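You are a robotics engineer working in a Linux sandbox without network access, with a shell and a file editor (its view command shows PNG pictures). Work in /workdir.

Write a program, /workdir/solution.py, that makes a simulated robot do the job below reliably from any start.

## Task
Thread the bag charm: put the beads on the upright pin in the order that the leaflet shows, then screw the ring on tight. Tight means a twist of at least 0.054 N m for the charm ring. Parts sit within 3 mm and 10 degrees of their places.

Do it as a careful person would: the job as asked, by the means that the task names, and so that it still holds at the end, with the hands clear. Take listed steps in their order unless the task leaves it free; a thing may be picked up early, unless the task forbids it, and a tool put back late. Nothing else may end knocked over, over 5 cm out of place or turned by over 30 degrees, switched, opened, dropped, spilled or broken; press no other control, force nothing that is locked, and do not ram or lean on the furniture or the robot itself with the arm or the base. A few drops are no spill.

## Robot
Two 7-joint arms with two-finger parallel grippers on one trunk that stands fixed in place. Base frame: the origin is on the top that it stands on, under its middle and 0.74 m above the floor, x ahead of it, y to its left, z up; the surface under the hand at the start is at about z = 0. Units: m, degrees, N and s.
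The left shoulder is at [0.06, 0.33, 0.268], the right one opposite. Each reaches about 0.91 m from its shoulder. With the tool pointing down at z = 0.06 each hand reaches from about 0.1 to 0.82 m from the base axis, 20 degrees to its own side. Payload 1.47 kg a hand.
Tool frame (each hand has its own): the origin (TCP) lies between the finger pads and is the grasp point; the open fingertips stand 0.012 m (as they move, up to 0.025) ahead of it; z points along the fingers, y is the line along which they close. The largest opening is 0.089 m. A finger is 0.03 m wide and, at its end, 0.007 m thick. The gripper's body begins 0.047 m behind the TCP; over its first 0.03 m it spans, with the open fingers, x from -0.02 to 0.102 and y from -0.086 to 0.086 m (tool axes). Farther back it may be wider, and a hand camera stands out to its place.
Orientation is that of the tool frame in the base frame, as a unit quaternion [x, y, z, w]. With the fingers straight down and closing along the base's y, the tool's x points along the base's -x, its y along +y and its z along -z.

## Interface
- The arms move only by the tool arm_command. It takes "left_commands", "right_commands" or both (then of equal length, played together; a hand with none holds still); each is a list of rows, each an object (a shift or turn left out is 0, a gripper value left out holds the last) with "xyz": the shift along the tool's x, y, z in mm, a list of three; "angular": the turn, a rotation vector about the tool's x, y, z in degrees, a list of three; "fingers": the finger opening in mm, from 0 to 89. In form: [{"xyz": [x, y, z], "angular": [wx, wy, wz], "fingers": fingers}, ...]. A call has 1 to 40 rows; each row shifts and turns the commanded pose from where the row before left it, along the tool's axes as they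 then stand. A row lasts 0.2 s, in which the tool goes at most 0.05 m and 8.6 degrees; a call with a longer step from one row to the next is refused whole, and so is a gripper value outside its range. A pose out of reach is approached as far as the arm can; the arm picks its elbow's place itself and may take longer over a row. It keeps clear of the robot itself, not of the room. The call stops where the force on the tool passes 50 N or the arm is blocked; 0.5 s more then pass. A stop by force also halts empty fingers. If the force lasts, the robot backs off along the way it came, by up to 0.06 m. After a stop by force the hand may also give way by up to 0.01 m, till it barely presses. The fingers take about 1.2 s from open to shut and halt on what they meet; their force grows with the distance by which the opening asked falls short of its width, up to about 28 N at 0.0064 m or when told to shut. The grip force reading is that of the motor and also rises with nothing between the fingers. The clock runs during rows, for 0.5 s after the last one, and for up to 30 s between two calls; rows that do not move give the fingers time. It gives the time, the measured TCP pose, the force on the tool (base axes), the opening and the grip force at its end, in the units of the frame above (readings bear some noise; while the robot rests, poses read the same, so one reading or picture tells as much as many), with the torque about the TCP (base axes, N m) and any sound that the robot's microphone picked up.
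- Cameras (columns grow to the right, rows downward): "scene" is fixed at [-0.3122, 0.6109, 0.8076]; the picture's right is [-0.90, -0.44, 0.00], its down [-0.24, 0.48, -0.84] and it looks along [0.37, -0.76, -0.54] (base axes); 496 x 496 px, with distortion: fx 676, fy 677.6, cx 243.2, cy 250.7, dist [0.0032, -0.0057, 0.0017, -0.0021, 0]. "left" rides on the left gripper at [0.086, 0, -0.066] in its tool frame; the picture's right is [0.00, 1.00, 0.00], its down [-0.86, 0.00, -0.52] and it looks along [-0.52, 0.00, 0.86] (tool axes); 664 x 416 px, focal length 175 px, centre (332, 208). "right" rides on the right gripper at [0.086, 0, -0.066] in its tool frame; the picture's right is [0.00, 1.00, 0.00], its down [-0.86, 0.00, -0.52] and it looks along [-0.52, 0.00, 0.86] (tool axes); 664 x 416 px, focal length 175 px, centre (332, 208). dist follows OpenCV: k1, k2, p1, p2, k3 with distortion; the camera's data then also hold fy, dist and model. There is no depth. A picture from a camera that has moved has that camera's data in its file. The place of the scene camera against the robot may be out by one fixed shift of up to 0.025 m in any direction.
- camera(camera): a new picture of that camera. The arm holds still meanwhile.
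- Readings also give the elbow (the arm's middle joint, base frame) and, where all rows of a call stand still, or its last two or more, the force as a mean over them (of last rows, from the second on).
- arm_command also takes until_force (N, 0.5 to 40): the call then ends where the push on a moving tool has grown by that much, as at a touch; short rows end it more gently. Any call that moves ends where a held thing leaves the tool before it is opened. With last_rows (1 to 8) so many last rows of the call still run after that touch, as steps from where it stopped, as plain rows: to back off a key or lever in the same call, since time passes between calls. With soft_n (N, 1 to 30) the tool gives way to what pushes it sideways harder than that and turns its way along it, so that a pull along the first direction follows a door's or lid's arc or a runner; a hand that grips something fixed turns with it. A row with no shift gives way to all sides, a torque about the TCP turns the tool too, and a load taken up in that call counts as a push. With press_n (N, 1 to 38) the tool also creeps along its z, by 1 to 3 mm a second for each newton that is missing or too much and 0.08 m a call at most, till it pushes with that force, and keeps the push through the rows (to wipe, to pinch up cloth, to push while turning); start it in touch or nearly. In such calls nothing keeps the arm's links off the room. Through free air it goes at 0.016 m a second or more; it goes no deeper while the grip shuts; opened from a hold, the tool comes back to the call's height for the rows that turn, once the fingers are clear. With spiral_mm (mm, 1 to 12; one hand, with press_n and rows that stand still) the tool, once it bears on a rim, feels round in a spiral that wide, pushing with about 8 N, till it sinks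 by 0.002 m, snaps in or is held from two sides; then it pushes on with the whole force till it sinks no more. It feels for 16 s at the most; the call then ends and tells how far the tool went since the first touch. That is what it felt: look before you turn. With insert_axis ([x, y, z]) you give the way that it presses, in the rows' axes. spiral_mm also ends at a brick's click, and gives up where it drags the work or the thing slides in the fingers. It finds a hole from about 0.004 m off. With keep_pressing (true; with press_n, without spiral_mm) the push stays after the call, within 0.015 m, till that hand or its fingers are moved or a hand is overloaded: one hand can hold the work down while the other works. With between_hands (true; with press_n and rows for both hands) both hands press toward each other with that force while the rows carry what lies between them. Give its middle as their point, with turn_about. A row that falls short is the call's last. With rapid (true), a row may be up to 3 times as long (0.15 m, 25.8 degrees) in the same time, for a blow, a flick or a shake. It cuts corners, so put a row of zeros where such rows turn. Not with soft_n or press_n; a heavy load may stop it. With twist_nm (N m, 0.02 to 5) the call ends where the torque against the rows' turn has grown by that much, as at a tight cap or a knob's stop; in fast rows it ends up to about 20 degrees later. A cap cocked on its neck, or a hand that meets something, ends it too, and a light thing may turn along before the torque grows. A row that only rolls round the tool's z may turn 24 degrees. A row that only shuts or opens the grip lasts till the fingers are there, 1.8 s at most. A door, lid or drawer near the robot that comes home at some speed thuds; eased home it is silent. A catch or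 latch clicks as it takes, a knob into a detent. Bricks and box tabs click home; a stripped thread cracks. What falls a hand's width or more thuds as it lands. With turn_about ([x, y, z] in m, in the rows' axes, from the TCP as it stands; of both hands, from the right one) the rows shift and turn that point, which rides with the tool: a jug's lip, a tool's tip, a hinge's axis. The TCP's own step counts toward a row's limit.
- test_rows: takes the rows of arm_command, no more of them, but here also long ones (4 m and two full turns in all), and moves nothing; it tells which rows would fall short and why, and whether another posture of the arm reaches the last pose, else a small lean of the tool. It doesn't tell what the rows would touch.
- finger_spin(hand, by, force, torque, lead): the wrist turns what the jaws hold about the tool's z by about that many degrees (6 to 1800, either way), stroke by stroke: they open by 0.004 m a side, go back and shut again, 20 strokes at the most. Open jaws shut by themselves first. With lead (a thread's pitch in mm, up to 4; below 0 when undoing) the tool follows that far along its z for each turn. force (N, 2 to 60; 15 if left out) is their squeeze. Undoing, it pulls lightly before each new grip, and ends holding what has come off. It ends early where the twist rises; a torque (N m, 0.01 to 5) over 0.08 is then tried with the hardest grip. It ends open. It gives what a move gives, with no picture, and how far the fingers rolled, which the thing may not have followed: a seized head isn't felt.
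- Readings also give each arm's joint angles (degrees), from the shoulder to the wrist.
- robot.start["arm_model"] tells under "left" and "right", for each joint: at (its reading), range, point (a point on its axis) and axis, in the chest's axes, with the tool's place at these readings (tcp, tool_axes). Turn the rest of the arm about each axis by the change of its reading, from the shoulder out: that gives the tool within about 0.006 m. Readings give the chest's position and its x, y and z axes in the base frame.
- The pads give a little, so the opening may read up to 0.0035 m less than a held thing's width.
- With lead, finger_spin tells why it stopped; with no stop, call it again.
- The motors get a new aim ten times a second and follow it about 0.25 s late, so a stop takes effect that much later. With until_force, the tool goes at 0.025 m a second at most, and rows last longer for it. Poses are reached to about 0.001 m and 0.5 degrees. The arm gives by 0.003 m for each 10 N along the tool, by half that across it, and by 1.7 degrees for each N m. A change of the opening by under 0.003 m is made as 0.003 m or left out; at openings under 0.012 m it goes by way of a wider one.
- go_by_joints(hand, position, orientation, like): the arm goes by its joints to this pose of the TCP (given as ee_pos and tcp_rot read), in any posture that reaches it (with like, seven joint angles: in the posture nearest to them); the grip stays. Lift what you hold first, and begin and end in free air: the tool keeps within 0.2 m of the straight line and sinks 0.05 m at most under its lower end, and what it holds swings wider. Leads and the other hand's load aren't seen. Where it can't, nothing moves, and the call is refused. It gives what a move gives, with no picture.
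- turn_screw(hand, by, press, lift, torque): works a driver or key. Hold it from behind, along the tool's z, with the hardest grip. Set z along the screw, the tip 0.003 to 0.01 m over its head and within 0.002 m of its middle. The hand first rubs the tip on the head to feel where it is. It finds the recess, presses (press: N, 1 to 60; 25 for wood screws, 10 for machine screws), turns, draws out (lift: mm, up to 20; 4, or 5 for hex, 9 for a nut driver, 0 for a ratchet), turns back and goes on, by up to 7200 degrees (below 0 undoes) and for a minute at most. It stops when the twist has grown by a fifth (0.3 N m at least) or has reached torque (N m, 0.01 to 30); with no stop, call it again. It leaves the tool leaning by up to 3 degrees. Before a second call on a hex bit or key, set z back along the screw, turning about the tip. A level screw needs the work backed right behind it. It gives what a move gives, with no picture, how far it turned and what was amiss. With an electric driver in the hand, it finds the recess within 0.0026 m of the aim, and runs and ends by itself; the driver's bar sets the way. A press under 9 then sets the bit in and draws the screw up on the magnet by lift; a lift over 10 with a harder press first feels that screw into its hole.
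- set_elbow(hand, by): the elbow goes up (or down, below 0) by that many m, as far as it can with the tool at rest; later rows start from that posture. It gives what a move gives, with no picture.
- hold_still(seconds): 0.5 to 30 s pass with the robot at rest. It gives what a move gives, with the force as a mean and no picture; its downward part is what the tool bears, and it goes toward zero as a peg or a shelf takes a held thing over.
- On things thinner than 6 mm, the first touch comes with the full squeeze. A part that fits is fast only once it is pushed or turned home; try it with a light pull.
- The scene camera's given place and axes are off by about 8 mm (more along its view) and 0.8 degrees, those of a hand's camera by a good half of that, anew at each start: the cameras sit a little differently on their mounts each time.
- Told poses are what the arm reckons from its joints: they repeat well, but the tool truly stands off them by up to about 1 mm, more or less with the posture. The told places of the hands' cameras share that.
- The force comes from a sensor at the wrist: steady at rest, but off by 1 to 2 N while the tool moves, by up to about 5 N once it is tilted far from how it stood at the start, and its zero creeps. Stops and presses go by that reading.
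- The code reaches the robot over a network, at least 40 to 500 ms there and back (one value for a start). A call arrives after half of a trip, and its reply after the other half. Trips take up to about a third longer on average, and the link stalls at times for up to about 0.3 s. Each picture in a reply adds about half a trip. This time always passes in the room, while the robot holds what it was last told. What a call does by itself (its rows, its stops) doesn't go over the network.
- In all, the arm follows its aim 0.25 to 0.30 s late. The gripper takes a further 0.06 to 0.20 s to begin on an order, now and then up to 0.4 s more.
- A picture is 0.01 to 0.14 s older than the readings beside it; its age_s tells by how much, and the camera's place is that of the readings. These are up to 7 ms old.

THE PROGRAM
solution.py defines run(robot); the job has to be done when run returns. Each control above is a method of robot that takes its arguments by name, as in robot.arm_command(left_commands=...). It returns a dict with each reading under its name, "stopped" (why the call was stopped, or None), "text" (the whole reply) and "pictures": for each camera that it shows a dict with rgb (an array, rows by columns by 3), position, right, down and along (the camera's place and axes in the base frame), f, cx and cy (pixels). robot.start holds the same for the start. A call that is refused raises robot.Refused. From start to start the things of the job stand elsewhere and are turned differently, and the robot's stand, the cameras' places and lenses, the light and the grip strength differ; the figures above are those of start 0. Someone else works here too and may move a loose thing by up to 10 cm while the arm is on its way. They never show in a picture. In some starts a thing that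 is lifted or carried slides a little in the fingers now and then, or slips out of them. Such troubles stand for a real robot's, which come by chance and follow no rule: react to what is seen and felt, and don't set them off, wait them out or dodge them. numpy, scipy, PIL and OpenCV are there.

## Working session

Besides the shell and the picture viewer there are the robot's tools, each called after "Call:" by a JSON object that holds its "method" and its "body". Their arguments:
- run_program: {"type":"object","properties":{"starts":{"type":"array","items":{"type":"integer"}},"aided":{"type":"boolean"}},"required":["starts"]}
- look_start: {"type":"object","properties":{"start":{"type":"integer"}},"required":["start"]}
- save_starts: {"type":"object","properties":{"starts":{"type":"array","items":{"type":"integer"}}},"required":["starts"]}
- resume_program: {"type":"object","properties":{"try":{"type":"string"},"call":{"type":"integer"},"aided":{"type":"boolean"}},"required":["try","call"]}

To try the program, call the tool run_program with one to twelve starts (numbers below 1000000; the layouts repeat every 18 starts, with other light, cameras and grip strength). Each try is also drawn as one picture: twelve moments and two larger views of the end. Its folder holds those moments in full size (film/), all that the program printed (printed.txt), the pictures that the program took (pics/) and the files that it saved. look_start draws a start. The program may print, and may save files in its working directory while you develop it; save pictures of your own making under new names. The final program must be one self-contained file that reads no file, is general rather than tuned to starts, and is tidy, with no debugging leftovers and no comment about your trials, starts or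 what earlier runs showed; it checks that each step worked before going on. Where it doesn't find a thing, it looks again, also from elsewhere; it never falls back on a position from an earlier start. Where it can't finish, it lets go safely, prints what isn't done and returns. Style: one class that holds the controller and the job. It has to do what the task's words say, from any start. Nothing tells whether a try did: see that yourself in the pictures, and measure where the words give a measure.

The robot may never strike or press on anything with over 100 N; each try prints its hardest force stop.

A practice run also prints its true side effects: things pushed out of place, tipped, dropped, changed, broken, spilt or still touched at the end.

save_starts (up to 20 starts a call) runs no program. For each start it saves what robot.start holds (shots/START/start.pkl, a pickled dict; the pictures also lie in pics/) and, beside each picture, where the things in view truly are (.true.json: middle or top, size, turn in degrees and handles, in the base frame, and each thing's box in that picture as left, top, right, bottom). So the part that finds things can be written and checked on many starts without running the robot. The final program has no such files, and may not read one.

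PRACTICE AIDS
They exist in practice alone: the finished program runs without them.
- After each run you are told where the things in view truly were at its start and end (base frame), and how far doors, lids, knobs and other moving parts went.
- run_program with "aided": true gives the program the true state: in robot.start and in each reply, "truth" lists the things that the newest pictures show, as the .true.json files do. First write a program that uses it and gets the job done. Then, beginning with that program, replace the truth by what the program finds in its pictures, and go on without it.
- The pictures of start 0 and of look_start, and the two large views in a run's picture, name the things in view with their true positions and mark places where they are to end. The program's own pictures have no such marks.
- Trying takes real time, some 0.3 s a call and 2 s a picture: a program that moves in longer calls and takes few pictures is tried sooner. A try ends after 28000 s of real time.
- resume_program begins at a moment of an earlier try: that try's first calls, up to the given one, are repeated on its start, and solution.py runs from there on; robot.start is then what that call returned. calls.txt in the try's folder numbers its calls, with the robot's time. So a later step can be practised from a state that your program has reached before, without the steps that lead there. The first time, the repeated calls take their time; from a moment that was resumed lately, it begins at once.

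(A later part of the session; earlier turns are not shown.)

```bash
cd /workdir; python3 -c "
import cv2
a=cv2.imread('shots/13/pics/000_scene.png')
cv2.imwrite('pics/a.png',cv2.resize(a[0:360,0:400],None,fx=3.5,fy=3.5,interpolation=cv2.INTER_CUBIC))
a=cv2.imread('shots/17/pics/000_scene.png')
cv2.imwrite('pics/b.png',cv2.resize(a[110:496,0:496],None,fx=3,fy=3,interpolation=cv2.INTER_CUBIC))
"
```

```text
(no output)
```

View /workdir/pics/a.png

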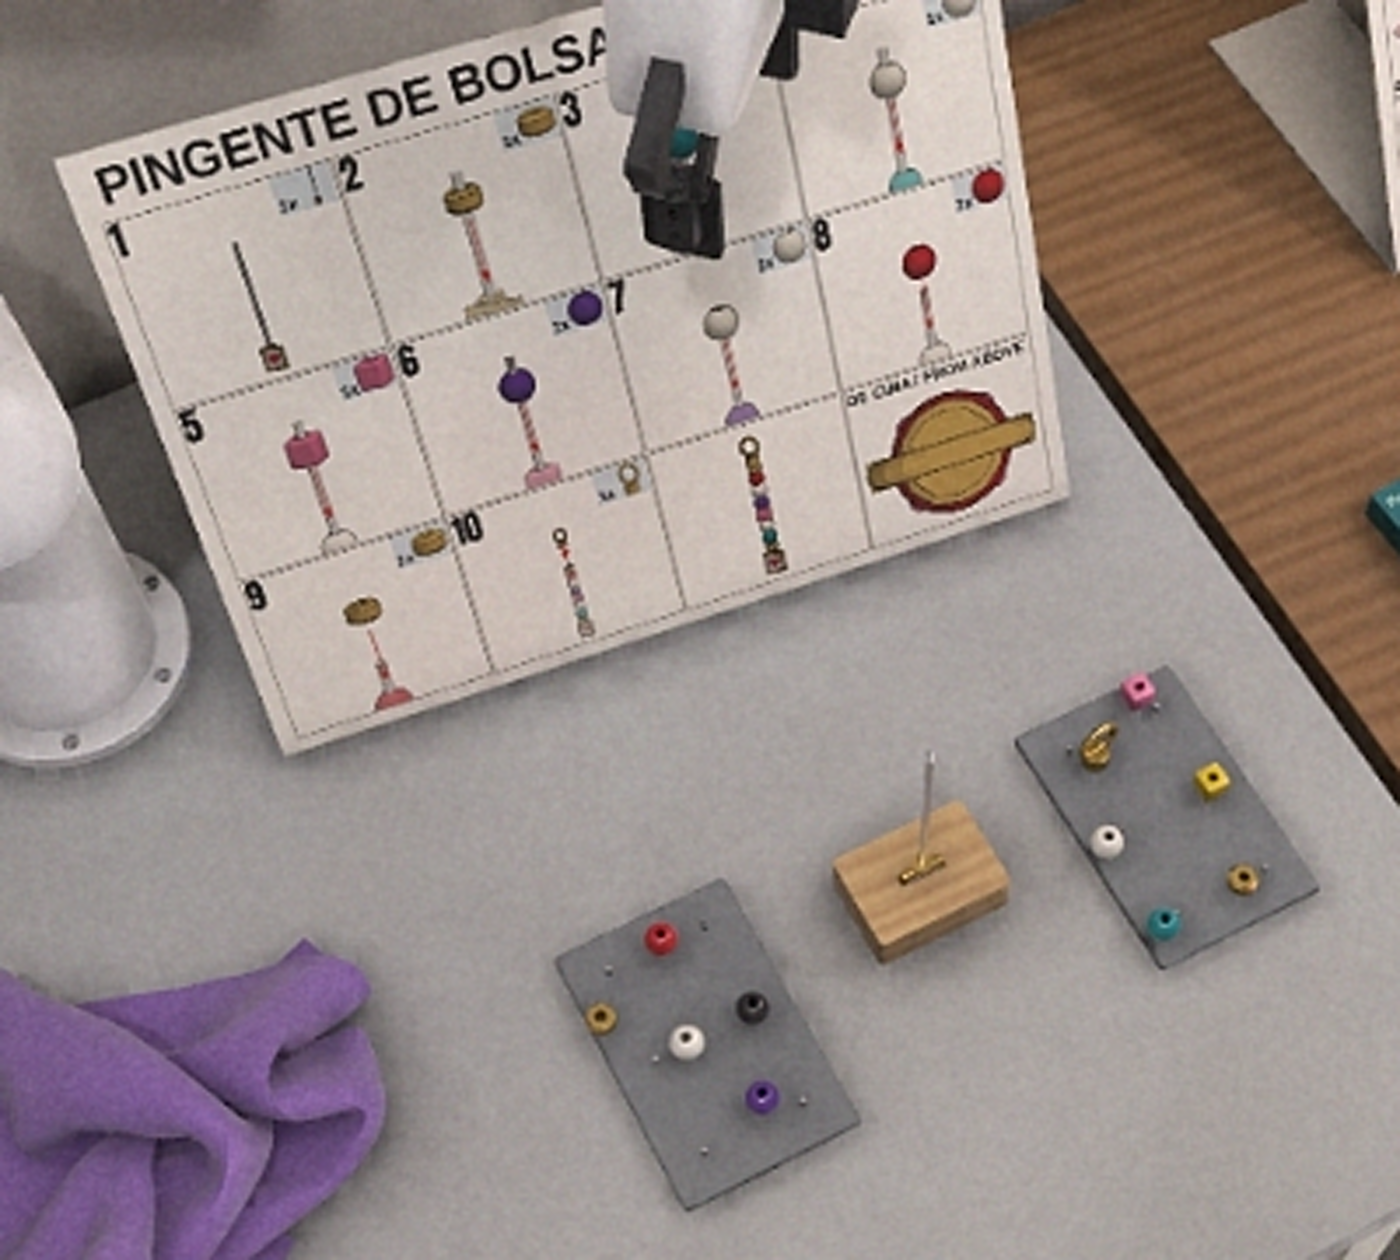

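View /workdir/pics/b.png

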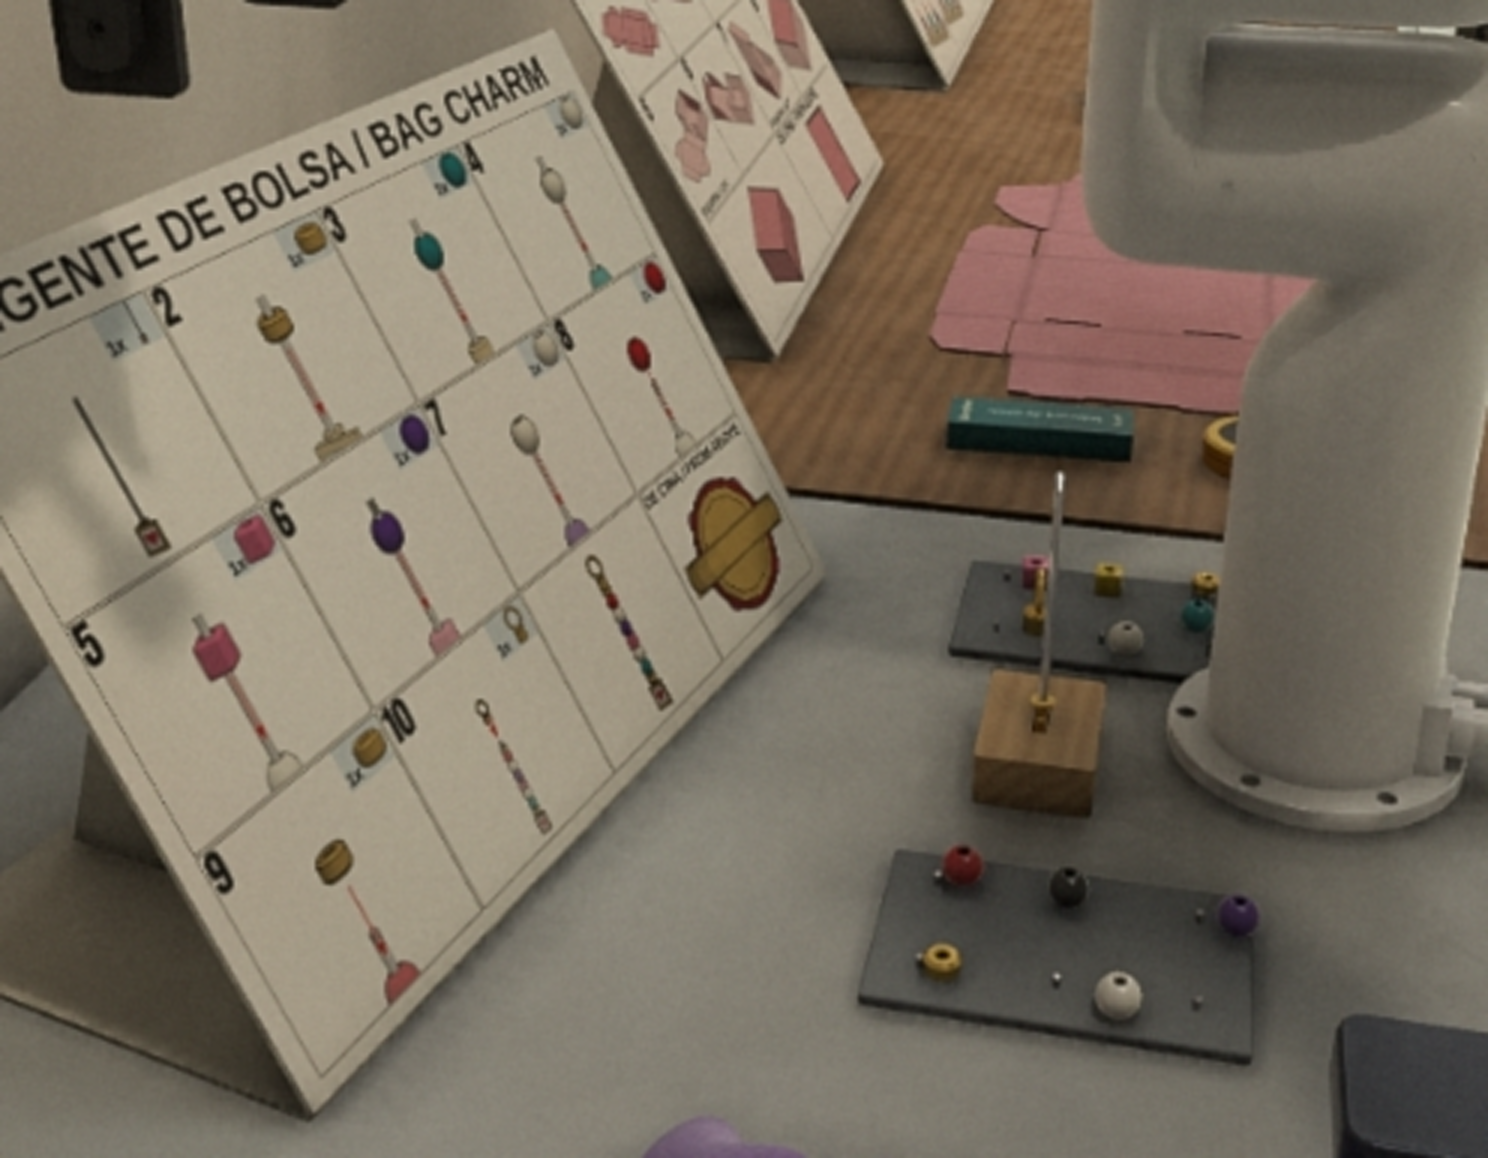

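View /workdir/runs/002_start1/pics/000_left.png

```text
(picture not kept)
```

```bash
cd /workdir; mkdir -p dev; cat > dev/base.py <<'E'
import numpy as np, cv2, pickle, time
from scipy.spatial.transform import Rotation as Rot

def tool_rot(yaw, tilt):
    """yaw: heading of tool +x (camera side) ; tilt: tool z leans toward that heading"""
    c,s=np.cos(np.radians(yaw)),np.sin(np.radians(yaw)); ct,st=np.cos(np.radians(tilt)),np.sin(np.radians(tilt))
    x=np.array([c*ct,s*ct,st]); z=np.array([c*st,s*st,-ct])
    return np.column_stack([x,np.cross(z,x),z])

class Dev:
    def __init__(s, robot):
        s.r=robot; s.last=robot.start; s.log=[]
    def pose(s,h):
        return np.array(s.last[h+'_ee_pos']), Rot.from_quat(s.last[h+'_tcp_rot']).as_matrix()
    def rows(s,h,p,R,step=0.04,ang=8,start=None):
        p0,R0=start or s.pose(h)
        if R is None: R=R0
        rv=Rot.from_matrix(R0.T@R).as_rotvec(); d=np.array(p)-p0
        n=int(max(1,np.ceil(np.linalg.norm(d)/step),np.ceil(np.degrees(np.linalg.norm(rv))/ang)))
        out=[]
        for i in range(n):
            Ri=R0@Rot.from_rotvec(rv*i/n).as_matrix()
            out.append({'xyz':(Ri.T@d/n*1000).tolist(),'angular':np.degrees(rv/n).tolist()})
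        return out
    def cmd(s,h,rows,**k):
        for i in range(0,len(rows),40):
            s.last=s.r.arm_command(**{h+'_commands':rows[i:i+40]},**k)
            if s.last['stopped']: print('STOP',s.last['stopped']); break
        return s.last
    def move(s,h,p,R=None,step=0.04,ang=8,**k):
        r=s.cmd(h,s.rows(h,p,R,step,ang),**k)
        print('move',np.round(p,4),'->',r[h+'_ee_pos'],r[h+'_contact_force'],r[h+'_torque'],r[h+'_grip_width'],'t',r['time'])
        return r
    def grip(s,h,w):
        r=s.cmd(h,[{'fingers':w}]); print('grip',w,r[h+'_grip_width'],r[h+'_grip_force'],r[h+'_contact_force']); return r
    def pic(s,c,tag=''):
        r=s.r.camera(camera=c); s.log.append((tag,c,r,dict(s.last,pictures=None)))
        pickle.dump(s.log,open('log.pkl','wb')); return r
E
cat > dev/e1.py <<'E'
def run(robot):
    d=Dev(robot); h='left'
    print(robot.start.keys()); print(robot.start.get('truth'))
    print([a for a in dir(robot) if not a.startswith('_')])
    r=d.move(h,[0.5,0.3,0.35]); print(r['text']); print(r.keys(), r['pictures'].keys())
    r=d.pic(h,'a'); print(r['text'], r.keys())
    r=robot.test_rows(left_commands=d.rows(h,[0.9,0.3,0.03],None,step=1)); print(r)
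    r=robot.test_rows(left_commands=d.rows(h,[0.5,0.3,0.2],None,step=1)); print(r)
    d.move(h,[0.504,0.33,0.25],tool_rot(225,0)); d.pic(h,'b')
    d.move(h,[0.504,0.33,0.17]); d.pic(h,'c')
    d.grip(h,14); d.pic(h,'d')
    d.grip(h,35)
    d.move(h,[0.504,0.33,0.22])
    d.move(h,[0.398,0.214,0.22])
    d.move(h,[0.398,0.214,0.06]); d.pic(h,'e')
    d.move(h,[0.398,0.214,0.033]); d.pic(h,'f')
    d.grip(h,0); r=d.pic(h,'g'); print(r.get('truth'))
    d.move(h,[0.398,0.214,0.2]); r=d.pic(h,'h'); print(r.get('truth'))
    d.move(h,[0.504,0.33,0.2]); d.move(h,[0.504,0.33,0.172]); r=d.pic(h,'i'); print(r.get('truth'))
    r=d.move(h,[0.504,0.33,0.145],step=0.002,until_force=3); print(r['text']); r=d.pic(h,'j'); print(r.get('truth'))
    d.pic('scene')
    r=d.grip(h,30); print(r['text']); r=d.pic(h,'k'); print(r.get('truth'))
    d.move(h,[0.504,0.33,0.25])
E
cat dev/base.py dev/e1.py > solution.py
```

```text
(no output)
```

Call:
{"method": "run_program", "body": {"starts": [1], "aided": true}}

```text
start 1: the program ran to its end; ended at 28 s after 30 calls; force stops 0; side effects: charm leaflet is still touched; picture: runs/003_start1/film.png
truly, at the start (base frame, m): gold flat bead middle [0.447, 0.186, 0.01], turned 63.0 degrees; teal round bead middle [0.633, 0.342, 0.013], turned 51.0 degrees; white round bead middle [0.398, 0.214, 0.013], turned 59.0 degrees; pink square bead middle [0.587, 0.468, 0.013], turned 44.0 degrees; purple round bead middle [0.486, 0.218, 0.013], turned 45.0 degrees; white round bead middle [0.603, 0.394, 0.013], turned 45.0 degrees; red round bead middle [0.398, 0.274, 0.013], turned 49.0 degrees; gold flat bead middle [0.65, 0.382, 0.01], turned 47.0 degrees; charm ring middle [0.56, 0.412, 0.022], turned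 43.0 degrees; bag charm leaflet middle [0.334, 0.491, 0.133], turned 40.0 degrees; charm pin middle [0.504, 0.33, 0.073], turned 45.0 degrees; nail buffer block middle [0.338, -0.083, 0.045], turned 45.0 degrees; black round bead middle [0.448, 0.245, 0.013], turned 45.0 degrees; pink polish bottle middle [0.288, -0.132, 0.035], turned 45.0 degrees; yellow square bead middle [0.624, 0.422, 0.013], turned 45.0 degrees
truly, at the end (base frame, m): gold flat bead middle [0.447, 0.186, 0.01], turned 63.0 degrees; teal round bead middle [0.633, 0.342, 0.013], turned 51.0 degrees; white round bead middle [0.398, 0.214, 0.013], turned 59.0 degrees; pink square bead middle [0.587, 0.468, 0.013], turned 44.0 degrees; purple round bead middle [0.486, 0.218, 0.013], turned 45.0 degrees; white round bead middle [0.603, 0.394, 0.013], turned 45.0 degrees; red round bead middle [0.398, 0.274, 0.013], turned 49.0 degrees; gold flat bead middle [0.65, 0.382, 0.01], turned 47.0 degrees; charm ring middle [0.56, 0.412, 0.022], turned 43.0 degrees; charm pin middle [0.504, 0.33, 0.073], turned 45.0 degrees; black round bead middle [0.448, 0.245, 0.013], turned 45.0 degrees; yellow square bead middle [0.624, 0.422, 0.013], turned 45.0 degrees; bag charm leaflet middle [0.325, 0.505, 0.133], turned 36.0 degrees; nail buffer block middle [0.338, -0.083, 0.045], turned 45.0 degrees; pink polish bottle middle [0.288, -0.132, 0.035], turned 45.0 degrees; mascara carton middle [0.716, 0.585, 0.009], turned 48.0 degrees
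 0.268]
chest axes: [[1.0, 0.0, 0.0], [0.0, 1.0, 0.0], [0.0, 0.0, 1.0]]
[{'name': 'gold flat bead', 'centre': [0.447, 0.186, 0.01], 'size': [0.014, 0.013, 0.008], 'yaw': 63.0, 'tilt': 0, 'foot_top_z': [0.006, 0.014]}, {'name': 'teal round bead', 'centre': [0.633, 0.342, 0.013], 'size': [0.016, 0.015, 0.014], 'yaw': 51.0, 'tilt': 0, 'foot_top_z': [0.006, 0.02]}, {'name': 'white round bead', 'centre': [0.398, 0.214, 0.013], 'size': [0.016, 0.015, 0.014], 'yaw': 59.0, 'tilt': 0, 'foot_top_z': [0.006, 0.02]}, {'name': 'pink square bead', 'centre': [0.587, 0.468, 0.013], 'size': [0.013, 0.013, 0.013], 'yaw': 44.0, 'tilt': 0, 'foot_top_z': [0.006, 0.019]}, {'name': 'purple round bead', 'centre': [0.486, 0.218, 0.013], 'size': [0.016, 0.015, 0.014], 'yaw': 45.0, 'tilt': 0, 'foot_top_z': [0.006, 0.02]}, {'name': 'white round bead', 'centre': [0.603, 0.394, 0.013], 'size': [0.016, 0.015, 0.014], 'yaw': 45.0, 'tilt': 0, 'foot_top_z': [0.006, 0.02]}, {'name': 'red round bead', 'centre': [0.398, 0.274, 0.013], 'size': [0.016, 0.015, 0.014], 'yaw': 49.0, 'tilt': 0, 'foot_top_z': [0.006, 0.02]}, {'name': 'gold flat bead', 'centre': [0.65, 0.382, 0.01], 'size': [0.014, 0.013, 0.008], 'yaw': 47.0, 'tilt': 0, 'foot_top_z': [0.006, 0.014]}, {'name': 'charm ring', 'centre': [0.56, 0.412, 0.022], 'size': [0.023, 0.014, 0.033], 'yaw': 43.0, 'tilt': 0, 'foot_top_z': [0.006, 0.039]}, {'name': 'charm pin', 'centre': [0.504, 0.33, 0.073], 'size': [0.022, 0.01, 0.134], 'yaw': 45.0, 'tilt': 0, 'foot_top_z': [0.006, 0.14]}, {'name': 'black round bead', 'centre': [0.448, 0.245, 0.013], 'size': [0.016, 0.015, 0.014], 'yaw': 45.0, 'tilt': 0, 'foot_top_z': [0.006, 0.02]}, {'name': 'yellow square bead', 'centre': [0.624, 0.422, 0.013], 'size': [0.013, 0.013, 0.013], 'yaw': 45.0, 'tilt': 0, 'foot_top_z':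 [0.006, 0.019]}, {'name': 'bag charm leaflet', 'centre': [0.325, 0.504, 0.133], 'size': [0.42, 0.193, 0.265], 'yaw': 36.0, 'tilt': 0, 'foot_top_z': [0.0, 0.265]}, {'name': 'mascara carton', 'centre': [0.716, 0.585, 0.009], 'size': [0.036, 0.105, 0.018], 'yaw': 48.0, 'tilt': 0, 'foot_top_z': [0.0, 0.018]}, {'name': 'powder compact', 'centre': [0.801, 0.5, 0.009], 'size': [0.056, 0.056, 0.018], 'yaw': 45.0, 'tilt': 0, 'foot_top_z': [0.0, 0.018]}, {'name': 'nail buffer block', 'centre': [0.338, -0.083, 0.045], 'size': [0.025, 0.025, 0.09], 'yaw': 45.0, 'tilt': 0, 'foot_top_z': [0.0, 0.09]}]
move [0.504 0.33  0.25 ] -> [0.5045, 0.3296, 0.2497] [0.1, 0.0, -0.1] [-0.01, 0.02, -0.01] 0.03 t 28.0
```

```bash
cd /workdir/runs/003_start1; ls . pics film; cat calls.txt | cut -c1-150; grep -v "^\[{" printed.txt | grep -v -E "^(right_|chest)" | cut -c1-700
```

```text
.:
calls.txt
film
film.png
log.pkl
pics
printed.txt
solution.py

film:
00_0s.png
01_6s.png
02_6s.png
03_12s.png
04_12s.png
05_17s.png
06_17s.png
07_24s.png
08_24s.png
09_25s.png
10_25s.png
11_28s.png

pics:
000_left.json
000_left.png
000_right.json
000_right.png
000_scene.json
000_scene.png
002_left.json
002_left.png
006_left.json
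006_left.png
009_left.json
009_left.png
011_left.json
011_left.png
017_left.json
017_left.png
019_left.json
019_left.png
022_left.json
022_left.png
024_left.json
024_left.png
027_left.json
027_left.png
030_left.json
030_left.png
031_scene.json
031_scene.png
033_left.json
033_left.png
1 1.9 s arm_command
2 2.1 s camera
3 2.4 s test_rows
4 2.7 s test_rows
5 4.6 s arm_command
6 4.9 s camera
7 6.2 s arm_command
8 6.4 s camera
9 8.5 s arm_command
10 8.8 s camera
11 10.4 s arm_command
12 11.6 s arm_command
13 13.3 s arm_command
14 14.3 s arm_command
15 14.5 s camera
16 15.5 s arm_command
17 15.8 s camera
18 17.5 s arm_command
19 17.7 s camera
20 18.8 s arm_command
21 19.0 s camera
22 20.7 s arm_command
23 21.7 s arm_command
24 21.9 s camera
25 24.2 s arm_command
26 24.4 s camera
27 24.8 s camera
28 26.3 s arm_command
29 26.5 s camera
30 28.0 s arm_command
dict_keys(['stopped', 'text', 'time', 'left_ee_pos', 'left_tcp_rot', 'left_contact_force', 'left_torque', 'left_grip_width', 'left_grip_force', 'left_joint angles', 'left_elbow', 'right_ee_pos', 'right_tcp_rot', 'right_contact_force', 'right_torque', 'right_grip_width', 'right_grip_force', 'right_joint angles', 'right_elbow', 'chest position', 'chest axes', 'truth', 'pictures', 'arm_model'])
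['Refused', 'start']
move [0.5  0.3  0.35] -> [0.4999, 0.2987, 0.3505] [-0.1, 0.1, -0.2] [-0.02, -0.01, 0.0] 0.0888 t 1.9
time: 1.9
left_ee_pos: [0.4999, 0.2987, 0.3505]
left_tcp_rot: [-0.001, 1.0, 0.001, -0.001]
left_contact_force: [-0.1, 0.1, -0.2]
left_torque: [-0.02, -0.01, 0.0]
left_grip_width: 0.0888
left_grip_force: 0.1
left_joint angles: [-57.8, -13.3, 54.6, 104.3, 10.8, 83.7, 175.0]
left_elbow: [0.0761, 0.2749, 0.5602]
left joints allow a turn about the tool's z of: [350.0, -40.0]
dict_keys(['stopped', 'text', 'time', 'left_ee_pos', 'left_tcp_rot', 'left_contact_force', 'left_torque', 'left_grip_width', 'left_grip_force', 'left_joint angles', 'left_elbow', 'right_ee_pos', 'right_tcp_rot', 'right_contact_force', 'right_torque', 'right_grip_width', 'right_grip_force', 'right_joint angles', 'right_elbow', "left joints allow a turn about the tool's z of", 'chest position', 'chest axes', 'truth', 'pictures']) dict_keys([])
taken dict_keys(['stopped', 'text', 'taken', 'truth', 'pictures'])
{'stopped': None, 'text': 'left hand would fall short: row 1 (row 1: joint 7 at its end (1 is at the shoulder); short by 0.161 m and 0.0 degrees; no clear posture reaches the last pose from here)', 'left hand would fall short': 'row 1 (row 1: joint 7 at its end (1 is at the shoulder); short by 0.161 m and 0.0 degrees; no clear posture reaches the last pose from here)', 'truth': [{'name': 'gold flat bead', 'centre': [0.447, 0.186, 0.01], 'size': [0.014, 0.013, 0.008], 'yaw': 63.0, 'tilt': 0, 'foot_top_z': [0.006, 0.014]}, {'name': 'teal round bead', 'centre': [0.633, 0.342, 0.013], 'size': [0.016, 0.015, 0.014], 'yaw': 51.0, 'tilt': 0, 'foot_top_z': [0.006, 0.02]}, {'name': 'white round bead'
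{'stopped': None, 'text': 'every row is in reach', 'every row is in reach': '', 'truth': [{'name': 'gold flat bead', 'centre': [0.447, 0.186, 0.01], 'size': [0.014, 0.013, 0.008], 'yaw': 63.0, 'tilt': 0, 'foot_top_z': [0.006, 0.014]}, {'name': 'teal round bead', 'centre': [0.633, 0.342, 0.013], 'size': [0.016, 0.015, 0.014], 'yaw': 51.0, 'tilt': 0, 'foot_top_z': [0.006, 0.02]}, {'name': 'white round bead', 'centre': [0.398, 0.214, 0.013], 'size': [0.016, 0.015, 0.014], 'yaw': 59.0, 'tilt': 0, 'foot_top_z': [0.006, 0.02]}, {'name': 'pink square bead', 'centre': [0.587, 0.468, 0.013], 'size': [0.013, 0.013, 0.013], 'yaw': 44.0, 'tilt': 0, 'foot_top_z': [0.006, 0.019]}, {'name': 'purple round b
move [0.504 0.33  0.25 ] -> [0.504, 0.3308, 0.2487] [-0.3, -0.2, -0.2] [0.03, -0.05, -0.01] 0.0888 t 4.6
move [0.504 0.33  0.17 ] -> [0.5041, 0.3292, 0.1708] [0.2, 0.2, 0.0] [-0.03, 0.03, -0.01] 0.0888 t 6.2
grip 14 0.0136 0.0 [0.2, 0.1, -0.1]
grip 35 0.0349 0.1 [0.2, 0.0, 0.0]
move [0.504 0.33  0.22 ] -> [0.5041, 0.3295, 0.2204] [0.3, 0.0, 0.0] [-0.02, 0.04, -0.01] 0.0349 t 11.6
move [0.398 0.214 0.22 ] -> [0.3982, 0.2152, 0.2208] [0.2, 0.0, -0.1] [-0.01, 0.02, 0.0] 0.0349 t 13.3
move [0.398 0.214 0.06 ] -> [0.3984, 0.2155, 0.2207] [0.2, 0.0, -0.1] [-0.01, 0.03, -0.01] 0.0349 t 14.3
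move [0.398 0.214 0.033] -> [0.398, 0.2168, 0.2173] [0.1, -0.1, 0.0] [0.02, 0.02, 0.0] 0.0349 t 15.5
grip 0 0.0 20.2 [0.3, -0.2, 0.1]
move [0.398 0.214 0.2  ] -> [0.3979, 0.2168, 0.2151] [0.2, 0.0, 0.0] [-0.01, 0.02, 0.0] 0.0 t 18.8
move [0.504 0.33  0.2  ] -> [0.5038, 0.3297, 0.1989] [0.3, 0.0, 0.0] [0.0, 0.04, 0.0] 0.0 t 20.7
move [0.504 0.33  0.172] -> [0.5036, 0.3308, 0.1719] [0.1, -0.1, 0.3] [0.01, 0.0, 0.0] 0.0 t 21.7
STOP stopped in row 7 (left hand): the force on the tool changed by as much as was asked; the commanded pose now lies on the row's line, as far along as the tool got
move [0.504 0.33  0.145] -> [0.5042, 0.3303, 0.1643] [0.0, -0.2, 0.5] [0.02, 0.0, 0.01] 0.0 t 24.2
time: 24.2
left_ee_pos: [0.5042, 0.3303, 0.1643]
left_tcp_rot: [-0.377, 0.926, -0.001, -0.001]
left_contact_force: [0.0, -0.2, 0.5]
left_torque: [0.02, 0.0, 0.01]
left_grip_width: 0.0
left_grip_force: 19.2
left_joint angles: [-112.0, -97.5, 64.1, 120.9, 83.1, 116.3, 171.6]
left_elbow: [0.214, 0.076, 0.253]
left joints allow a turn about the tool's z of: [350.0, 0.0]
stopped in row 7 (left hand): the force on the tool changed by as much as was asked; the commanded pose now lies on the row's line, as far along as the tool got
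grip 30 0.03 0.1 [0.1, 0.0, 0.0]
time: 26.3
left_ee_pos: [0.5042, 0.3303, 0.1642]
left_tcp_rot: [-0.377, 0.926, -0.001, -0.001]
left_contact_force: [0.1, 0.0, 0.0]
left_mean force: [0.12, -0.09, 0.23]
left_torque: [-0.01, 0.0, -0.01]
left_grip_width: 0.03
left_grip_force: 0.1
left_joint angles: [-112.0, -97.5, 64.1, 120.9, 83.1, 116.3, 171.5]
left_elbow: [0.214, 0.076, 0.252]
left joints allow a turn about the tool's z of: [350.0, 0.0]
move [0.504 0.33  0.25 ] -> [0.5045, 0.3296, 0.2497] [0.1, 0.0, -0.1] [-0.01, 0.02, -0.01] 0.03 t 28.0
```

View /workdir/runs/003_start1/film.png

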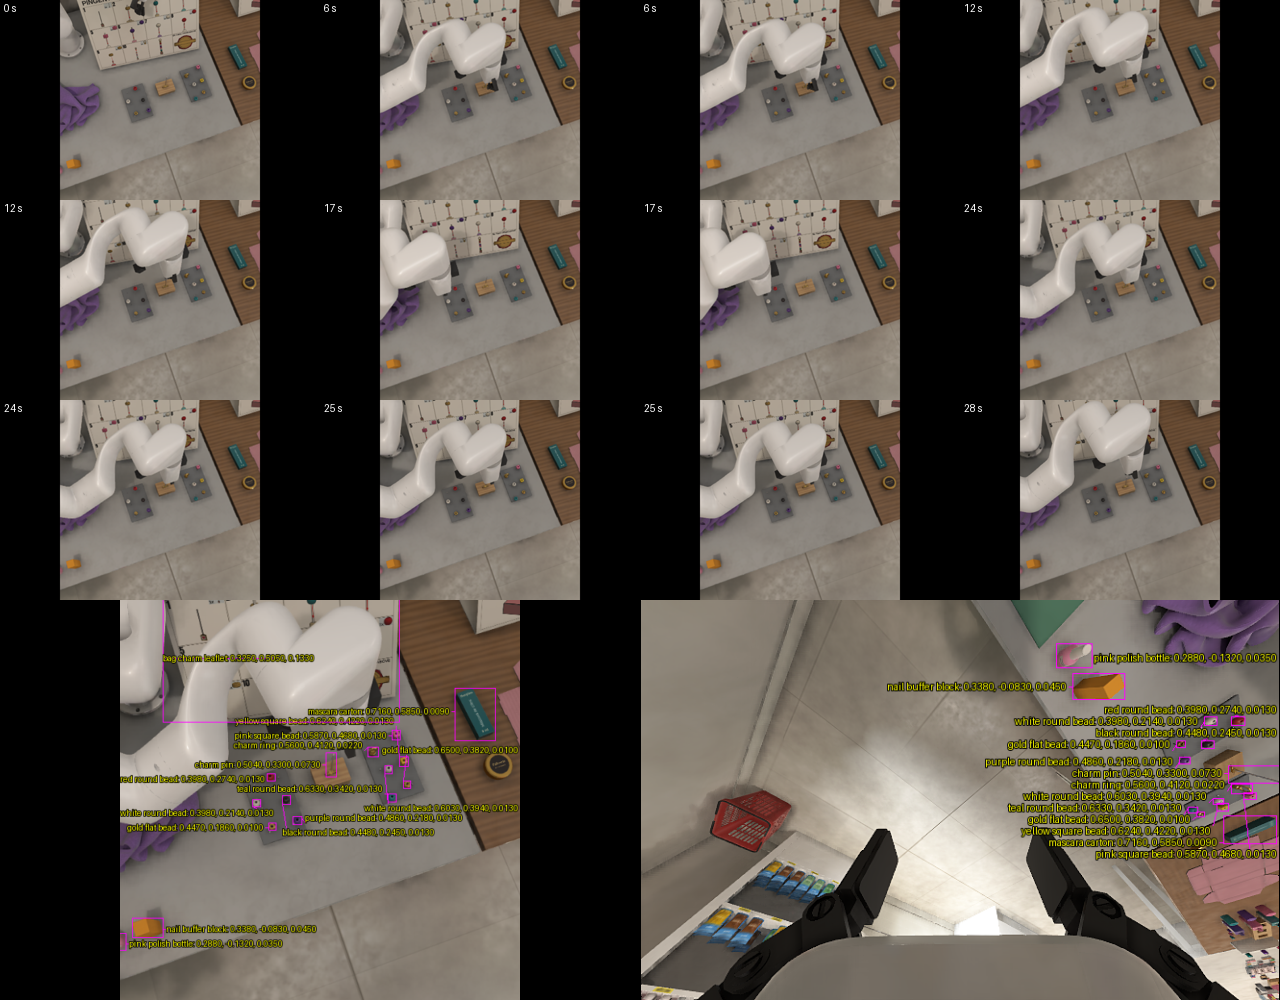

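```bash
cd /workdir; cat > dev/mont.py <<'E'
import sys,cv2,numpy as np
# usage: mont.py out cols scale x0 y0 x1 y1 files...
out,cols,sc=sys.argv[1],int(sys.argv[2]),float(sys.argv[3]); x0,y0,x1,y1=map(int,sys.argv[4:8])
ims=[]
for f in sys.argv[8:]:
    a=cv2.resize(cv2.imread(f)[y0:y1,x0:x1],None,fx=sc,fy=sc,interpolation=cv2.INTER_CUBIC if sc>1 else cv2.INTER_AREA)
    cv2.putText(a,f.split('/')[-1][:-4],(3,14),0,0.5,(0,255,255),1); ims.append(a)
H=max(i.shape[0] for i in ims);W=max(i.shape[1] for i in ims)
ims=[cv2.copyMakeBorder(i,0,H-i.shape[0],0,W-i.shape[1],0) for i in ims]
while len(ims)%cols: ims.append(ims[0]*0)
cv2.imwrite(out,np.vstack([np.hstack(ims[i:i+cols]) for i in range(0,len(ims),cols)]))
E
cd runs/003_start1/pics; python3 ../../../dev/mont.py /workdir/pics/a.png 2 1.1 0 0 664 416 006_left.png 011_left.png 017_left.png 027_left.png
```

```text
(no output)
```

View /workdir/pics/a.png

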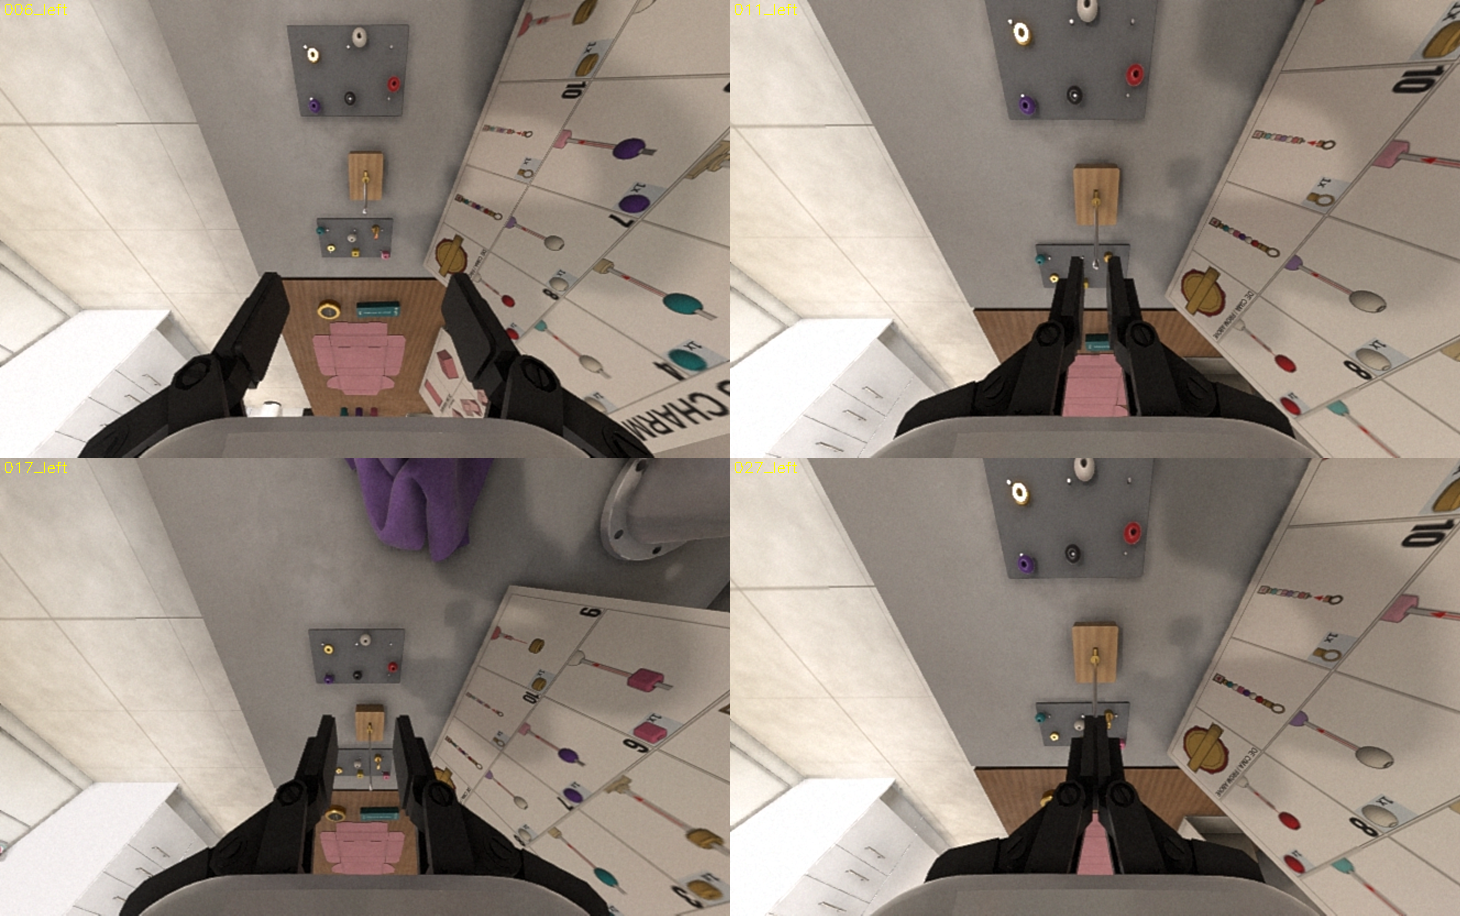

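```bash
cd /workdir; cat >> dev/base.py <<'E'

class Kin:
    def __init__(s,start,h):
        m=start['arm_model'][h]; s.at=np.array(m['at']); s.rng=np.array(m['range'])
        c=np.array(start['chest position'])
        s.pt=np.array(m['point'])+c; s.ax=np.array(m['axis']); s.ax/=np.linalg.norm(s.ax,axis=1)[:,None]
        s.tcp=np.array(m['tcp'])+c; s.R=np.array(m['tool_axes']).T
        s.sg=np.sign(s.ax[0,2])
    def fk(s,q):
        q=np.atleast_2d(q); n=len(q); R=np.tile(np.eye(3),(n,1,1)); t=np.zeros((n,3)); P=[];A=[]
        for i in range(7):
            P.append(R@s.pt[i]+t); A.append(R@s.ax[i])
            Ri=Rot.from_rotvec(np.radians(q[:,i]-s.at[i])[:,None]*s.ax[i]).as_matrix()
            R=R@Ri; t=P[-1]-R@s.pt[i]
        return R@s.tcp+t,R@s.R,np.stack(P,1),np.stack(A,1)
    def ik(s,p,Rg,q,lock3=True,it=60):
        q=np.atleast_2d(np.array(q,float)).copy()
        for _ in range(it):
            t,R,P,A=s.fk(q)
            e=np.hstack([p-t,0.25*Rot.from_matrix(Rg@R.transpose(0,2,1)).as_rotvec()])
            J=np.concatenate([np.cross(A,t[:,None]-P),0.25*A],2).transpose(0,2,1)
            if lock3: J[:,:,2]=0
            dq=(J.transpose(0,2,1)@np.linalg.solve(J@J.transpose(0,2,1)+1e-4*np.eye(6),e[...,None]))[...,0]
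            dq=np.degrees(dq); dq*=np.minimum(1,20/np.maximum(np.abs(dq).max(1),1e-9))[:,None]
            q=np.clip(q+dq,s.rng[:,0],s.rng[:,1])
        return q,np.linalg.norm(e,axis=1)
    def all(s,p,Rg,j3=0):
        az=np.degrees(np.arctan2(*((np.array(p)-0.25*Rg[:,2])-s.pt[0])[[1,0]]))*s.sg
        seeds=[[az,0,j3,120,a,b,c] for a in(-140,-60,0,60,140) for b in (-50,60) for c in (-130,0,130)]
        q,e=s.ik(np.array(p),Rg,seeds); out=[]
        for a in q[e<1e-3]:
            if all(np.abs(a-b).max()>3 for b in out): out.append(a)
        return np.round(out,1)
def goj(d,h,p,R,q):
    d.last=d.r.go_by_joints(hand=h,position=[float(v) for v in p],orientation=Rot.from_matrix(R).as_quat().tolist(),like=[float(v) for v in q])
    print('goj',np.round(q),'->',d.last[h+'_joint angles'],d.last[h+'_ee_pos'],d.last['stopped'],d.last['time'])
E
cat > /tmp/t.py <<'E'
exec(open('dev/base.py').read())
np.set_printoptions(suppress=True,linewidth=150)
st=pickle.load(open('shots/1/start.pkl','rb'))
k=Kin(st,'left')
print(k.fk([-112.0, -97.5, 64.1, 120.9, 83.1, 116.3, 171.6])[:2])
print(np.round(k.fk([0,0,0,180,0,0,0])[2],4),np.round(k.fk([0,0,0,180,0,0,0])[3],3),k.fk([0,0,0,180,0,0,0])[:2])
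k2=Kin(st,'right');print(np.round(k2.fk([0,0,0,180,0,0,0])[2],4),np.round(k2.fk([0,0,0,180,0,0,0])[3],3),k2.fk([0,0,0,180,0,0,0])[:2])
for y,t in [(-45,0),(0,0),(45,45),(60,45),(90,45)]:
    print(y,t); print(k.all([0.504,0.33,0.16],tool_rot(y,t))); print(k.all([0.486,0.218,0.03],tool_rot(y,t)))
E
python3 /tmp/t.py
```

```text
(array([[0.5040544 , 0.33026913, 0.16421792]]), array([[[-0.71518139, -0.69893789, -0.0012012 ],
        [-0.69892358,  0.71517602, -0.00539855],
        [ 0.00463234, -0.00302138, -0.99998472]]]))
[[[0.0598 0.3302 0.268 ]
  [0.0598 0.3302 0.268 ]
  [0.0598 0.3302 0.561 ]
  [0.1123 0.3302 0.561 ]
  [0.1898 0.3302 0.2185]
  [0.1898 0.3302 0.2185]
  [0.2658 0.3302 0.1216]]] [[[ 0.  0. -1.]
  [-0.  1.  0.]
  [ 0. -0. -1.]
  [ 0.  1. -0.]
  [-0.  0.  1.]
  [ 0.  1.  0.]
  [-0. -0.  1.]]] (array([[ 0.26580676,  0.33023059, -0.02818806]]), array([[[ 1.00000002, -0.00001585,  0.00003673],
        [-0.00001584, -1.00000002,  0.00004884],
        [ 0.00003675, -0.00004882, -1.00000001]]]))
[[[ 0.0598 -0.3298  0.268 ]
  [ 0.0598 -0.3298  0.268 ]
  [ 0.0598 -0.3298  0.5611]
  [ 0.1123 -0.3298  0.561 ]
  [ 0.1899 -0.3298  0.2185]
  [ 0.1899 -0.3298  0.2185]
  [ 0.2659 -0.3299  0.1215]]] [[[ 0.  0.  1.]
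  [-0.  1.  0.]
  [-0. -0.  1.]
  [-0.  1. -0.]
  [ 0. -0. -1.]
  [ 0.  1. -0.]
  [ 0. -0. -1.]]] (array([[ 0.26589561, -0.32992588, -0.02827278]]), array([[[ 1.00000025,  0.00000673,  0.00006898],
        [ 0.0000067 , -1.00000029, -0.00005302],
        [ 0.00006877,  0.00005309, -1.00000005]]]))
-45 0
[[  0.    0.    0.  128.8   0.   51.2 -45. ]]
[[ 14.8  15.4   0.  135.1   0.   29.5 -30.3]]
0 0
[[  0.    0.    0.  128.8   0.   51.2   0. ]]
[[ 14.8  15.4   0.  135.1   0.   29.5  14.7]]
45 45
[[ 11.4  -7.9   0.  146.7 -73.8  37.8 116.6]
 [ 29.3  15.2   0.  130.1 109.8 -46.4 -49.2]]
[[ 29.8  18.    0.  138.1 -80.3  43.8 145.6]
 [ 45.1  40.7   0.  120.7 107.8 -48.  -25.4]]
60 45
[[ 16.7  -2.3   0.  139.8 -62.5  50.9 122. ]
 [ 28.3  23.7   0.  116.9 121.5 -56.  -50. ]]
[[ 32.2  22.1   0.  131.2 -64.2  51.7 145.1]
 [ 42.5  47.4   0.  105.2 123.8 -56.2 -32.8]]
90 45
[[ 19.5  11.    0.  121.5 -44.4  72.3 133.2]
 [ 22.9  40.4   0.   89.4 137.9 -76.1 -46.8]]
[[ 31.9  31.7   0.  114.  -40.3  68.1 148.9]
 [ 35.1  62.4   0.   74.5 143.5 -76.2 -35.1]]
```

```bash
cd /workdir; cat >> dev/base.py <<'E'
def tr(r,*names):
    for t in r['truth']:
        if any(n in t['name'] for n in names): print('   T',t['name'],t['centre'],t.get('yaw'),t.get('tilt'),t.get('foot_top_z'))
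def exact(d,h,p,R):
    d.move(h,p,R); r=d.r.hold_still(seconds=0.5); d.last=r; print('  still',r[h+'_ee_pos'])
    d.move(h,p,R); r=d.r.hold_still(seconds=0.5); d.last=r; print('  still',r[h+'_ee_pos'])
E
cat > dev/e2.py <<'E'
def run(robot):
    d=Dev(robot); h='left'; k=Kin(robot.start,h)
    R=tool_rot(-45,0); d.move(h,[0.37,0.45,0.42])
    p=[0.5,0.25,0.4]; goj(d,h,p,R,k.all(p,R)[0])
    d.grip(h,30)
    for name,b,z,off in [('gold',[0.447,0.186],0.032,0),('purple',[0.486,0.218],0.032,0.001),('teal',[0.633,0.342],0.032,0.002)]:
        d.move(h,b+[0.2],R); exact(d,h,b+[0.06],R); d.pic(h,'above')
        exact(d,h,b+[z],R); d.pic(h,'at')
        d.grip(h,0); tr(d.pic(h,'held'),name)
        d.move(h,b+[0.2],R); d.move(h,[0.504+off,0.33,0.2],R); exact(d,h,[0.504+off,0.33,0.172],R); tr(d.pic(h,'over'),name,'pin ','charm pin')
        r=d.move(h,[0.504+off,0.33,0.14],R,step=0.001,until_force=3); tr(d.pic(h,'on'),name,'charm pin')
        if r['stopped']:
            r=d.cmd(h,[{}]*5,press_n=4,spiral_mm=3); print(r['text']); tr(d.pic(h,'on'),name,'charm pin')
        r=d.move(h,[0.504,0.33,0.085],R,step=0.004,until_force=3); tr(d.pic(h,'down'),name,'charm pin')
        r=d.grip(h,30); print(r['text']); 
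        d.move(h,[0.504,0.33,0.2],R);tr(d.pic(h,'after'),name,'charm pin')
E
cat dev/base.py dev/e2.py > solution.py
```

```text
(no output)
```

Call:
{"method": "run_program", "body": {"starts": [1], "aided": true}}

```text
start 1: the program ran to its end; ended at 142 s after 88 calls; force stops 0; side effects: none; picture: runs/004_start1/film.png
truly, at the start (base frame, m): gold flat bead middle [0.447, 0.186, 0.01], turned 63.0 degrees; teal round bead middle [0.633, 0.342, 0.013], turned 51.0 degrees; white round bead middle [0.398, 0.214, 0.013], turned 59.0 degrees; pink square bead middle [0.587, 0.468, 0.013], turned 44.0 degrees; purple round bead middle [0.486, 0.218, 0.013], turned 45.0 degrees; white round bead middle [0.603, 0.394, 0.013], turned 45.0 degrees; red round bead middle [0.398, 0.274, 0.013], turned 49.0 degrees; gold flat bead middle [0.65, 0.382, 0.01], turned 47.0 degrees; charm ring middle [0.56, 0.412, 0.022], turned 43.0 degrees; bag charm leaflet middle [0.334, 0.491, 0.133], turned 40.0 degrees; charm pin middle [0.504, 0.33, 0.073], turned 45.0 degrees; nail buffer block middle [0.338, -0.083, 0.045], turned 45.0 degrees; black round bead middle [0.448, 0.245, 0.013], turned 45.0 degrees; pink polish bottle middle [0.288, -0.132, 0.035], turned 45.0 degrees; yellow square bead middle [0.624, 0.422, 0.013], turned 45.0 degrees
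truly, at the end (base frame, m): gold flat bead middle [0.504, 0.33, 0.037], turned 71.0 degrees; teal round bead middle [0.505, 0.329, 0.062], turned 9.0 degrees; white round bead middle [0.398, 0.214, 0.013], turned 59.0 degrees; pink square bead middle [0.587, 0.468, 0.013], turned 44.0 degrees; purple round bead middle [0.504, 0.33, 0.048], turned 56.0 degrees; white round bead middle [0.603, 0.394, 0.013], turned 45.0 degrees; red round bead middle [0.398, 0.274, 0.013], turned 49.0 degrees; gold flat bead middle [0.65, 0.382, 0.01], turned 47.0 degrees; charm ring middle [0.56, 0.412, 0.022], turned 43.0 degrees; charm pin middle [0.504, 0.33, 0.073], turned 45.0 degrees; black round bead middle [0.448, 0.245, 0.013], turned 45.0 degrees; yellow square bead middle [0.624, 0.422, 0.013], turned 45.0 degrees; bag charm leaflet middle [0.334, 0.491, 0.133], turned 40.0 degrees; mascara carton middle [0.716, 0.585, 0.009], turned 48.0 degrees; powder compact middle [0.801, 0.5, 0.009], turned 45.0 degrees; nail buffer block middle [0.338, -0.083, 0.045], turned 45.0 degrees
truly, parts that move: pink gift box inner wall turns from 90 (shut) to 0 (open) degrees: -0 at the start, -0 to -0 on the way, -0 at the end
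3316, 0.1656]
left_tcp_rot: [0.923, -0.386, 0.003, 0.0]
left_contact_force: [0.1, -0.1, 3.1]
left_mean force: [0.07, -0.1, 3.82]
left_torque: [0.0, 0.03, 0.01]
left_grip_width: 0.0155
left_grip_force: 24.8
left_joint angles: [2.0, -0.4, -2.3, 128.4, 0.1, 51.8, -45.7]
left_elbow: [0.11, 0.3301, 0.5609]
right_ee_pos: [0.4337, -0.3303, 0.3455]
right_tcp_rot: [0.0, 1.0, 0.0, 0.0]
right_contact_force: [0.0, 0.0, -0.1]
right_mean force: [0.03, 0.07, -0.13]
right_torque: [0.0, -0.01, 0.0]
right_grip_width: 0.0888
right_grip_force: 0.2
right_joint angles: [67.8, -36.5, -48.5, 116.3, -26.4, 89.8, -154.4]
right_elbow: [0.0409, -0.4801, 0.5242]
left joints allow a turn about the tool's z of: [130.0, -220.0]
the left tool went since the first touch: [-0.0015, 0.0014, 0.0]
chest position: [0.0001, -0.0, 0.268]
chest axes: [[1.0, 0.0, 0.0001], [0.0, 1.0, 0.0], [-0.0001, 0.0, 1.0]]
   T teal round bead [0.505, 0.331, 0.147] 51.0 0 [0.14, 0.154]
   T charm pin [0.504, 0.331, 0.073] 45.0 1 [0.006, 0.14]
STOP stopped in row 2 (left hand): the force on the tool changed by as much as was asked; the commanded pose now lies on the row's line, as far along as the tool got
move [0.504 0.33  0.085] -> [0.5045, 0.3321, 0.1658] [0.3, 0.0, 0.0] [0.0, 0.04, 0.0] 0.0155 t 139.2
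   T teal round bead [0.505, 0.332, 0.147] 51.0 0 [0.14, 0.154]
   T charm pin [0.504, 0.33, 0.073] 45.0 0 [0.006, 0.14]
grip 30 0.0304 0.1 [0.2, -0.1, -0.2]
time: 140.9
left_ee_pos: [0.5045, 0.3319, 0.1655]
left_tcp_rot: [0.923, -0.386, 0.002, 0.0]
left_contact_force: [0.2, -0.1, -0.2]
left_mean force: [0.18, -0.04, -0.11]
left_torque: [0.02, 0.03, -0.01]
left_grip_width: 0.0304
left_grip_force: 0.1
left_joint angles: [2.0, -0.5, -2.3, 128.4, 0.1, 51.9, -45.8]
left_elbow: [0.11, 0.3301, 0.5609]
right_ee_pos: [0.4337, -0.3303, 0.3455]
right_tcp_rot: [0.0, 1.0, 0.0, 0.0]
right_contact_force: [0.1, 0.1, -0.2]
right_mean force: [0.04, 0.07, -0.14]
right_torque: [0.0, 0.0, -0.01]
right_grip_width: 0.0888
right_grip_force: 0.0
right_joint angles: [67.8, -36.5, -48.5, 116.3, -26.4, 89.8, -154.4]
right_elbow: [0.0409, -0.4801, 0.5242]
left joints allow a turn about the tool's z of: [130.0, -220.0]
chest position: [0.0001, -0.0, 0.268]
chest axes: [[1.0, 0.0, 0.0], [0.0, 1.0, 0.0], [0.0, 0.0, 1.0]]
move [0.504 0.33  0.2  ] -> [0.5033, 0.3299, 0.2003] [0.2, 0.3, 0.1] [-0.04, 0.05, 0.01] 0.0304 t 141.8
   T teal round bead [0.505, 0.329, 0.062] 9.0 0 [0.055, 0.069]
   T charm pin [0.504, 0.33, 0.073] 45.0 0 [0.006, 0.14]
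```

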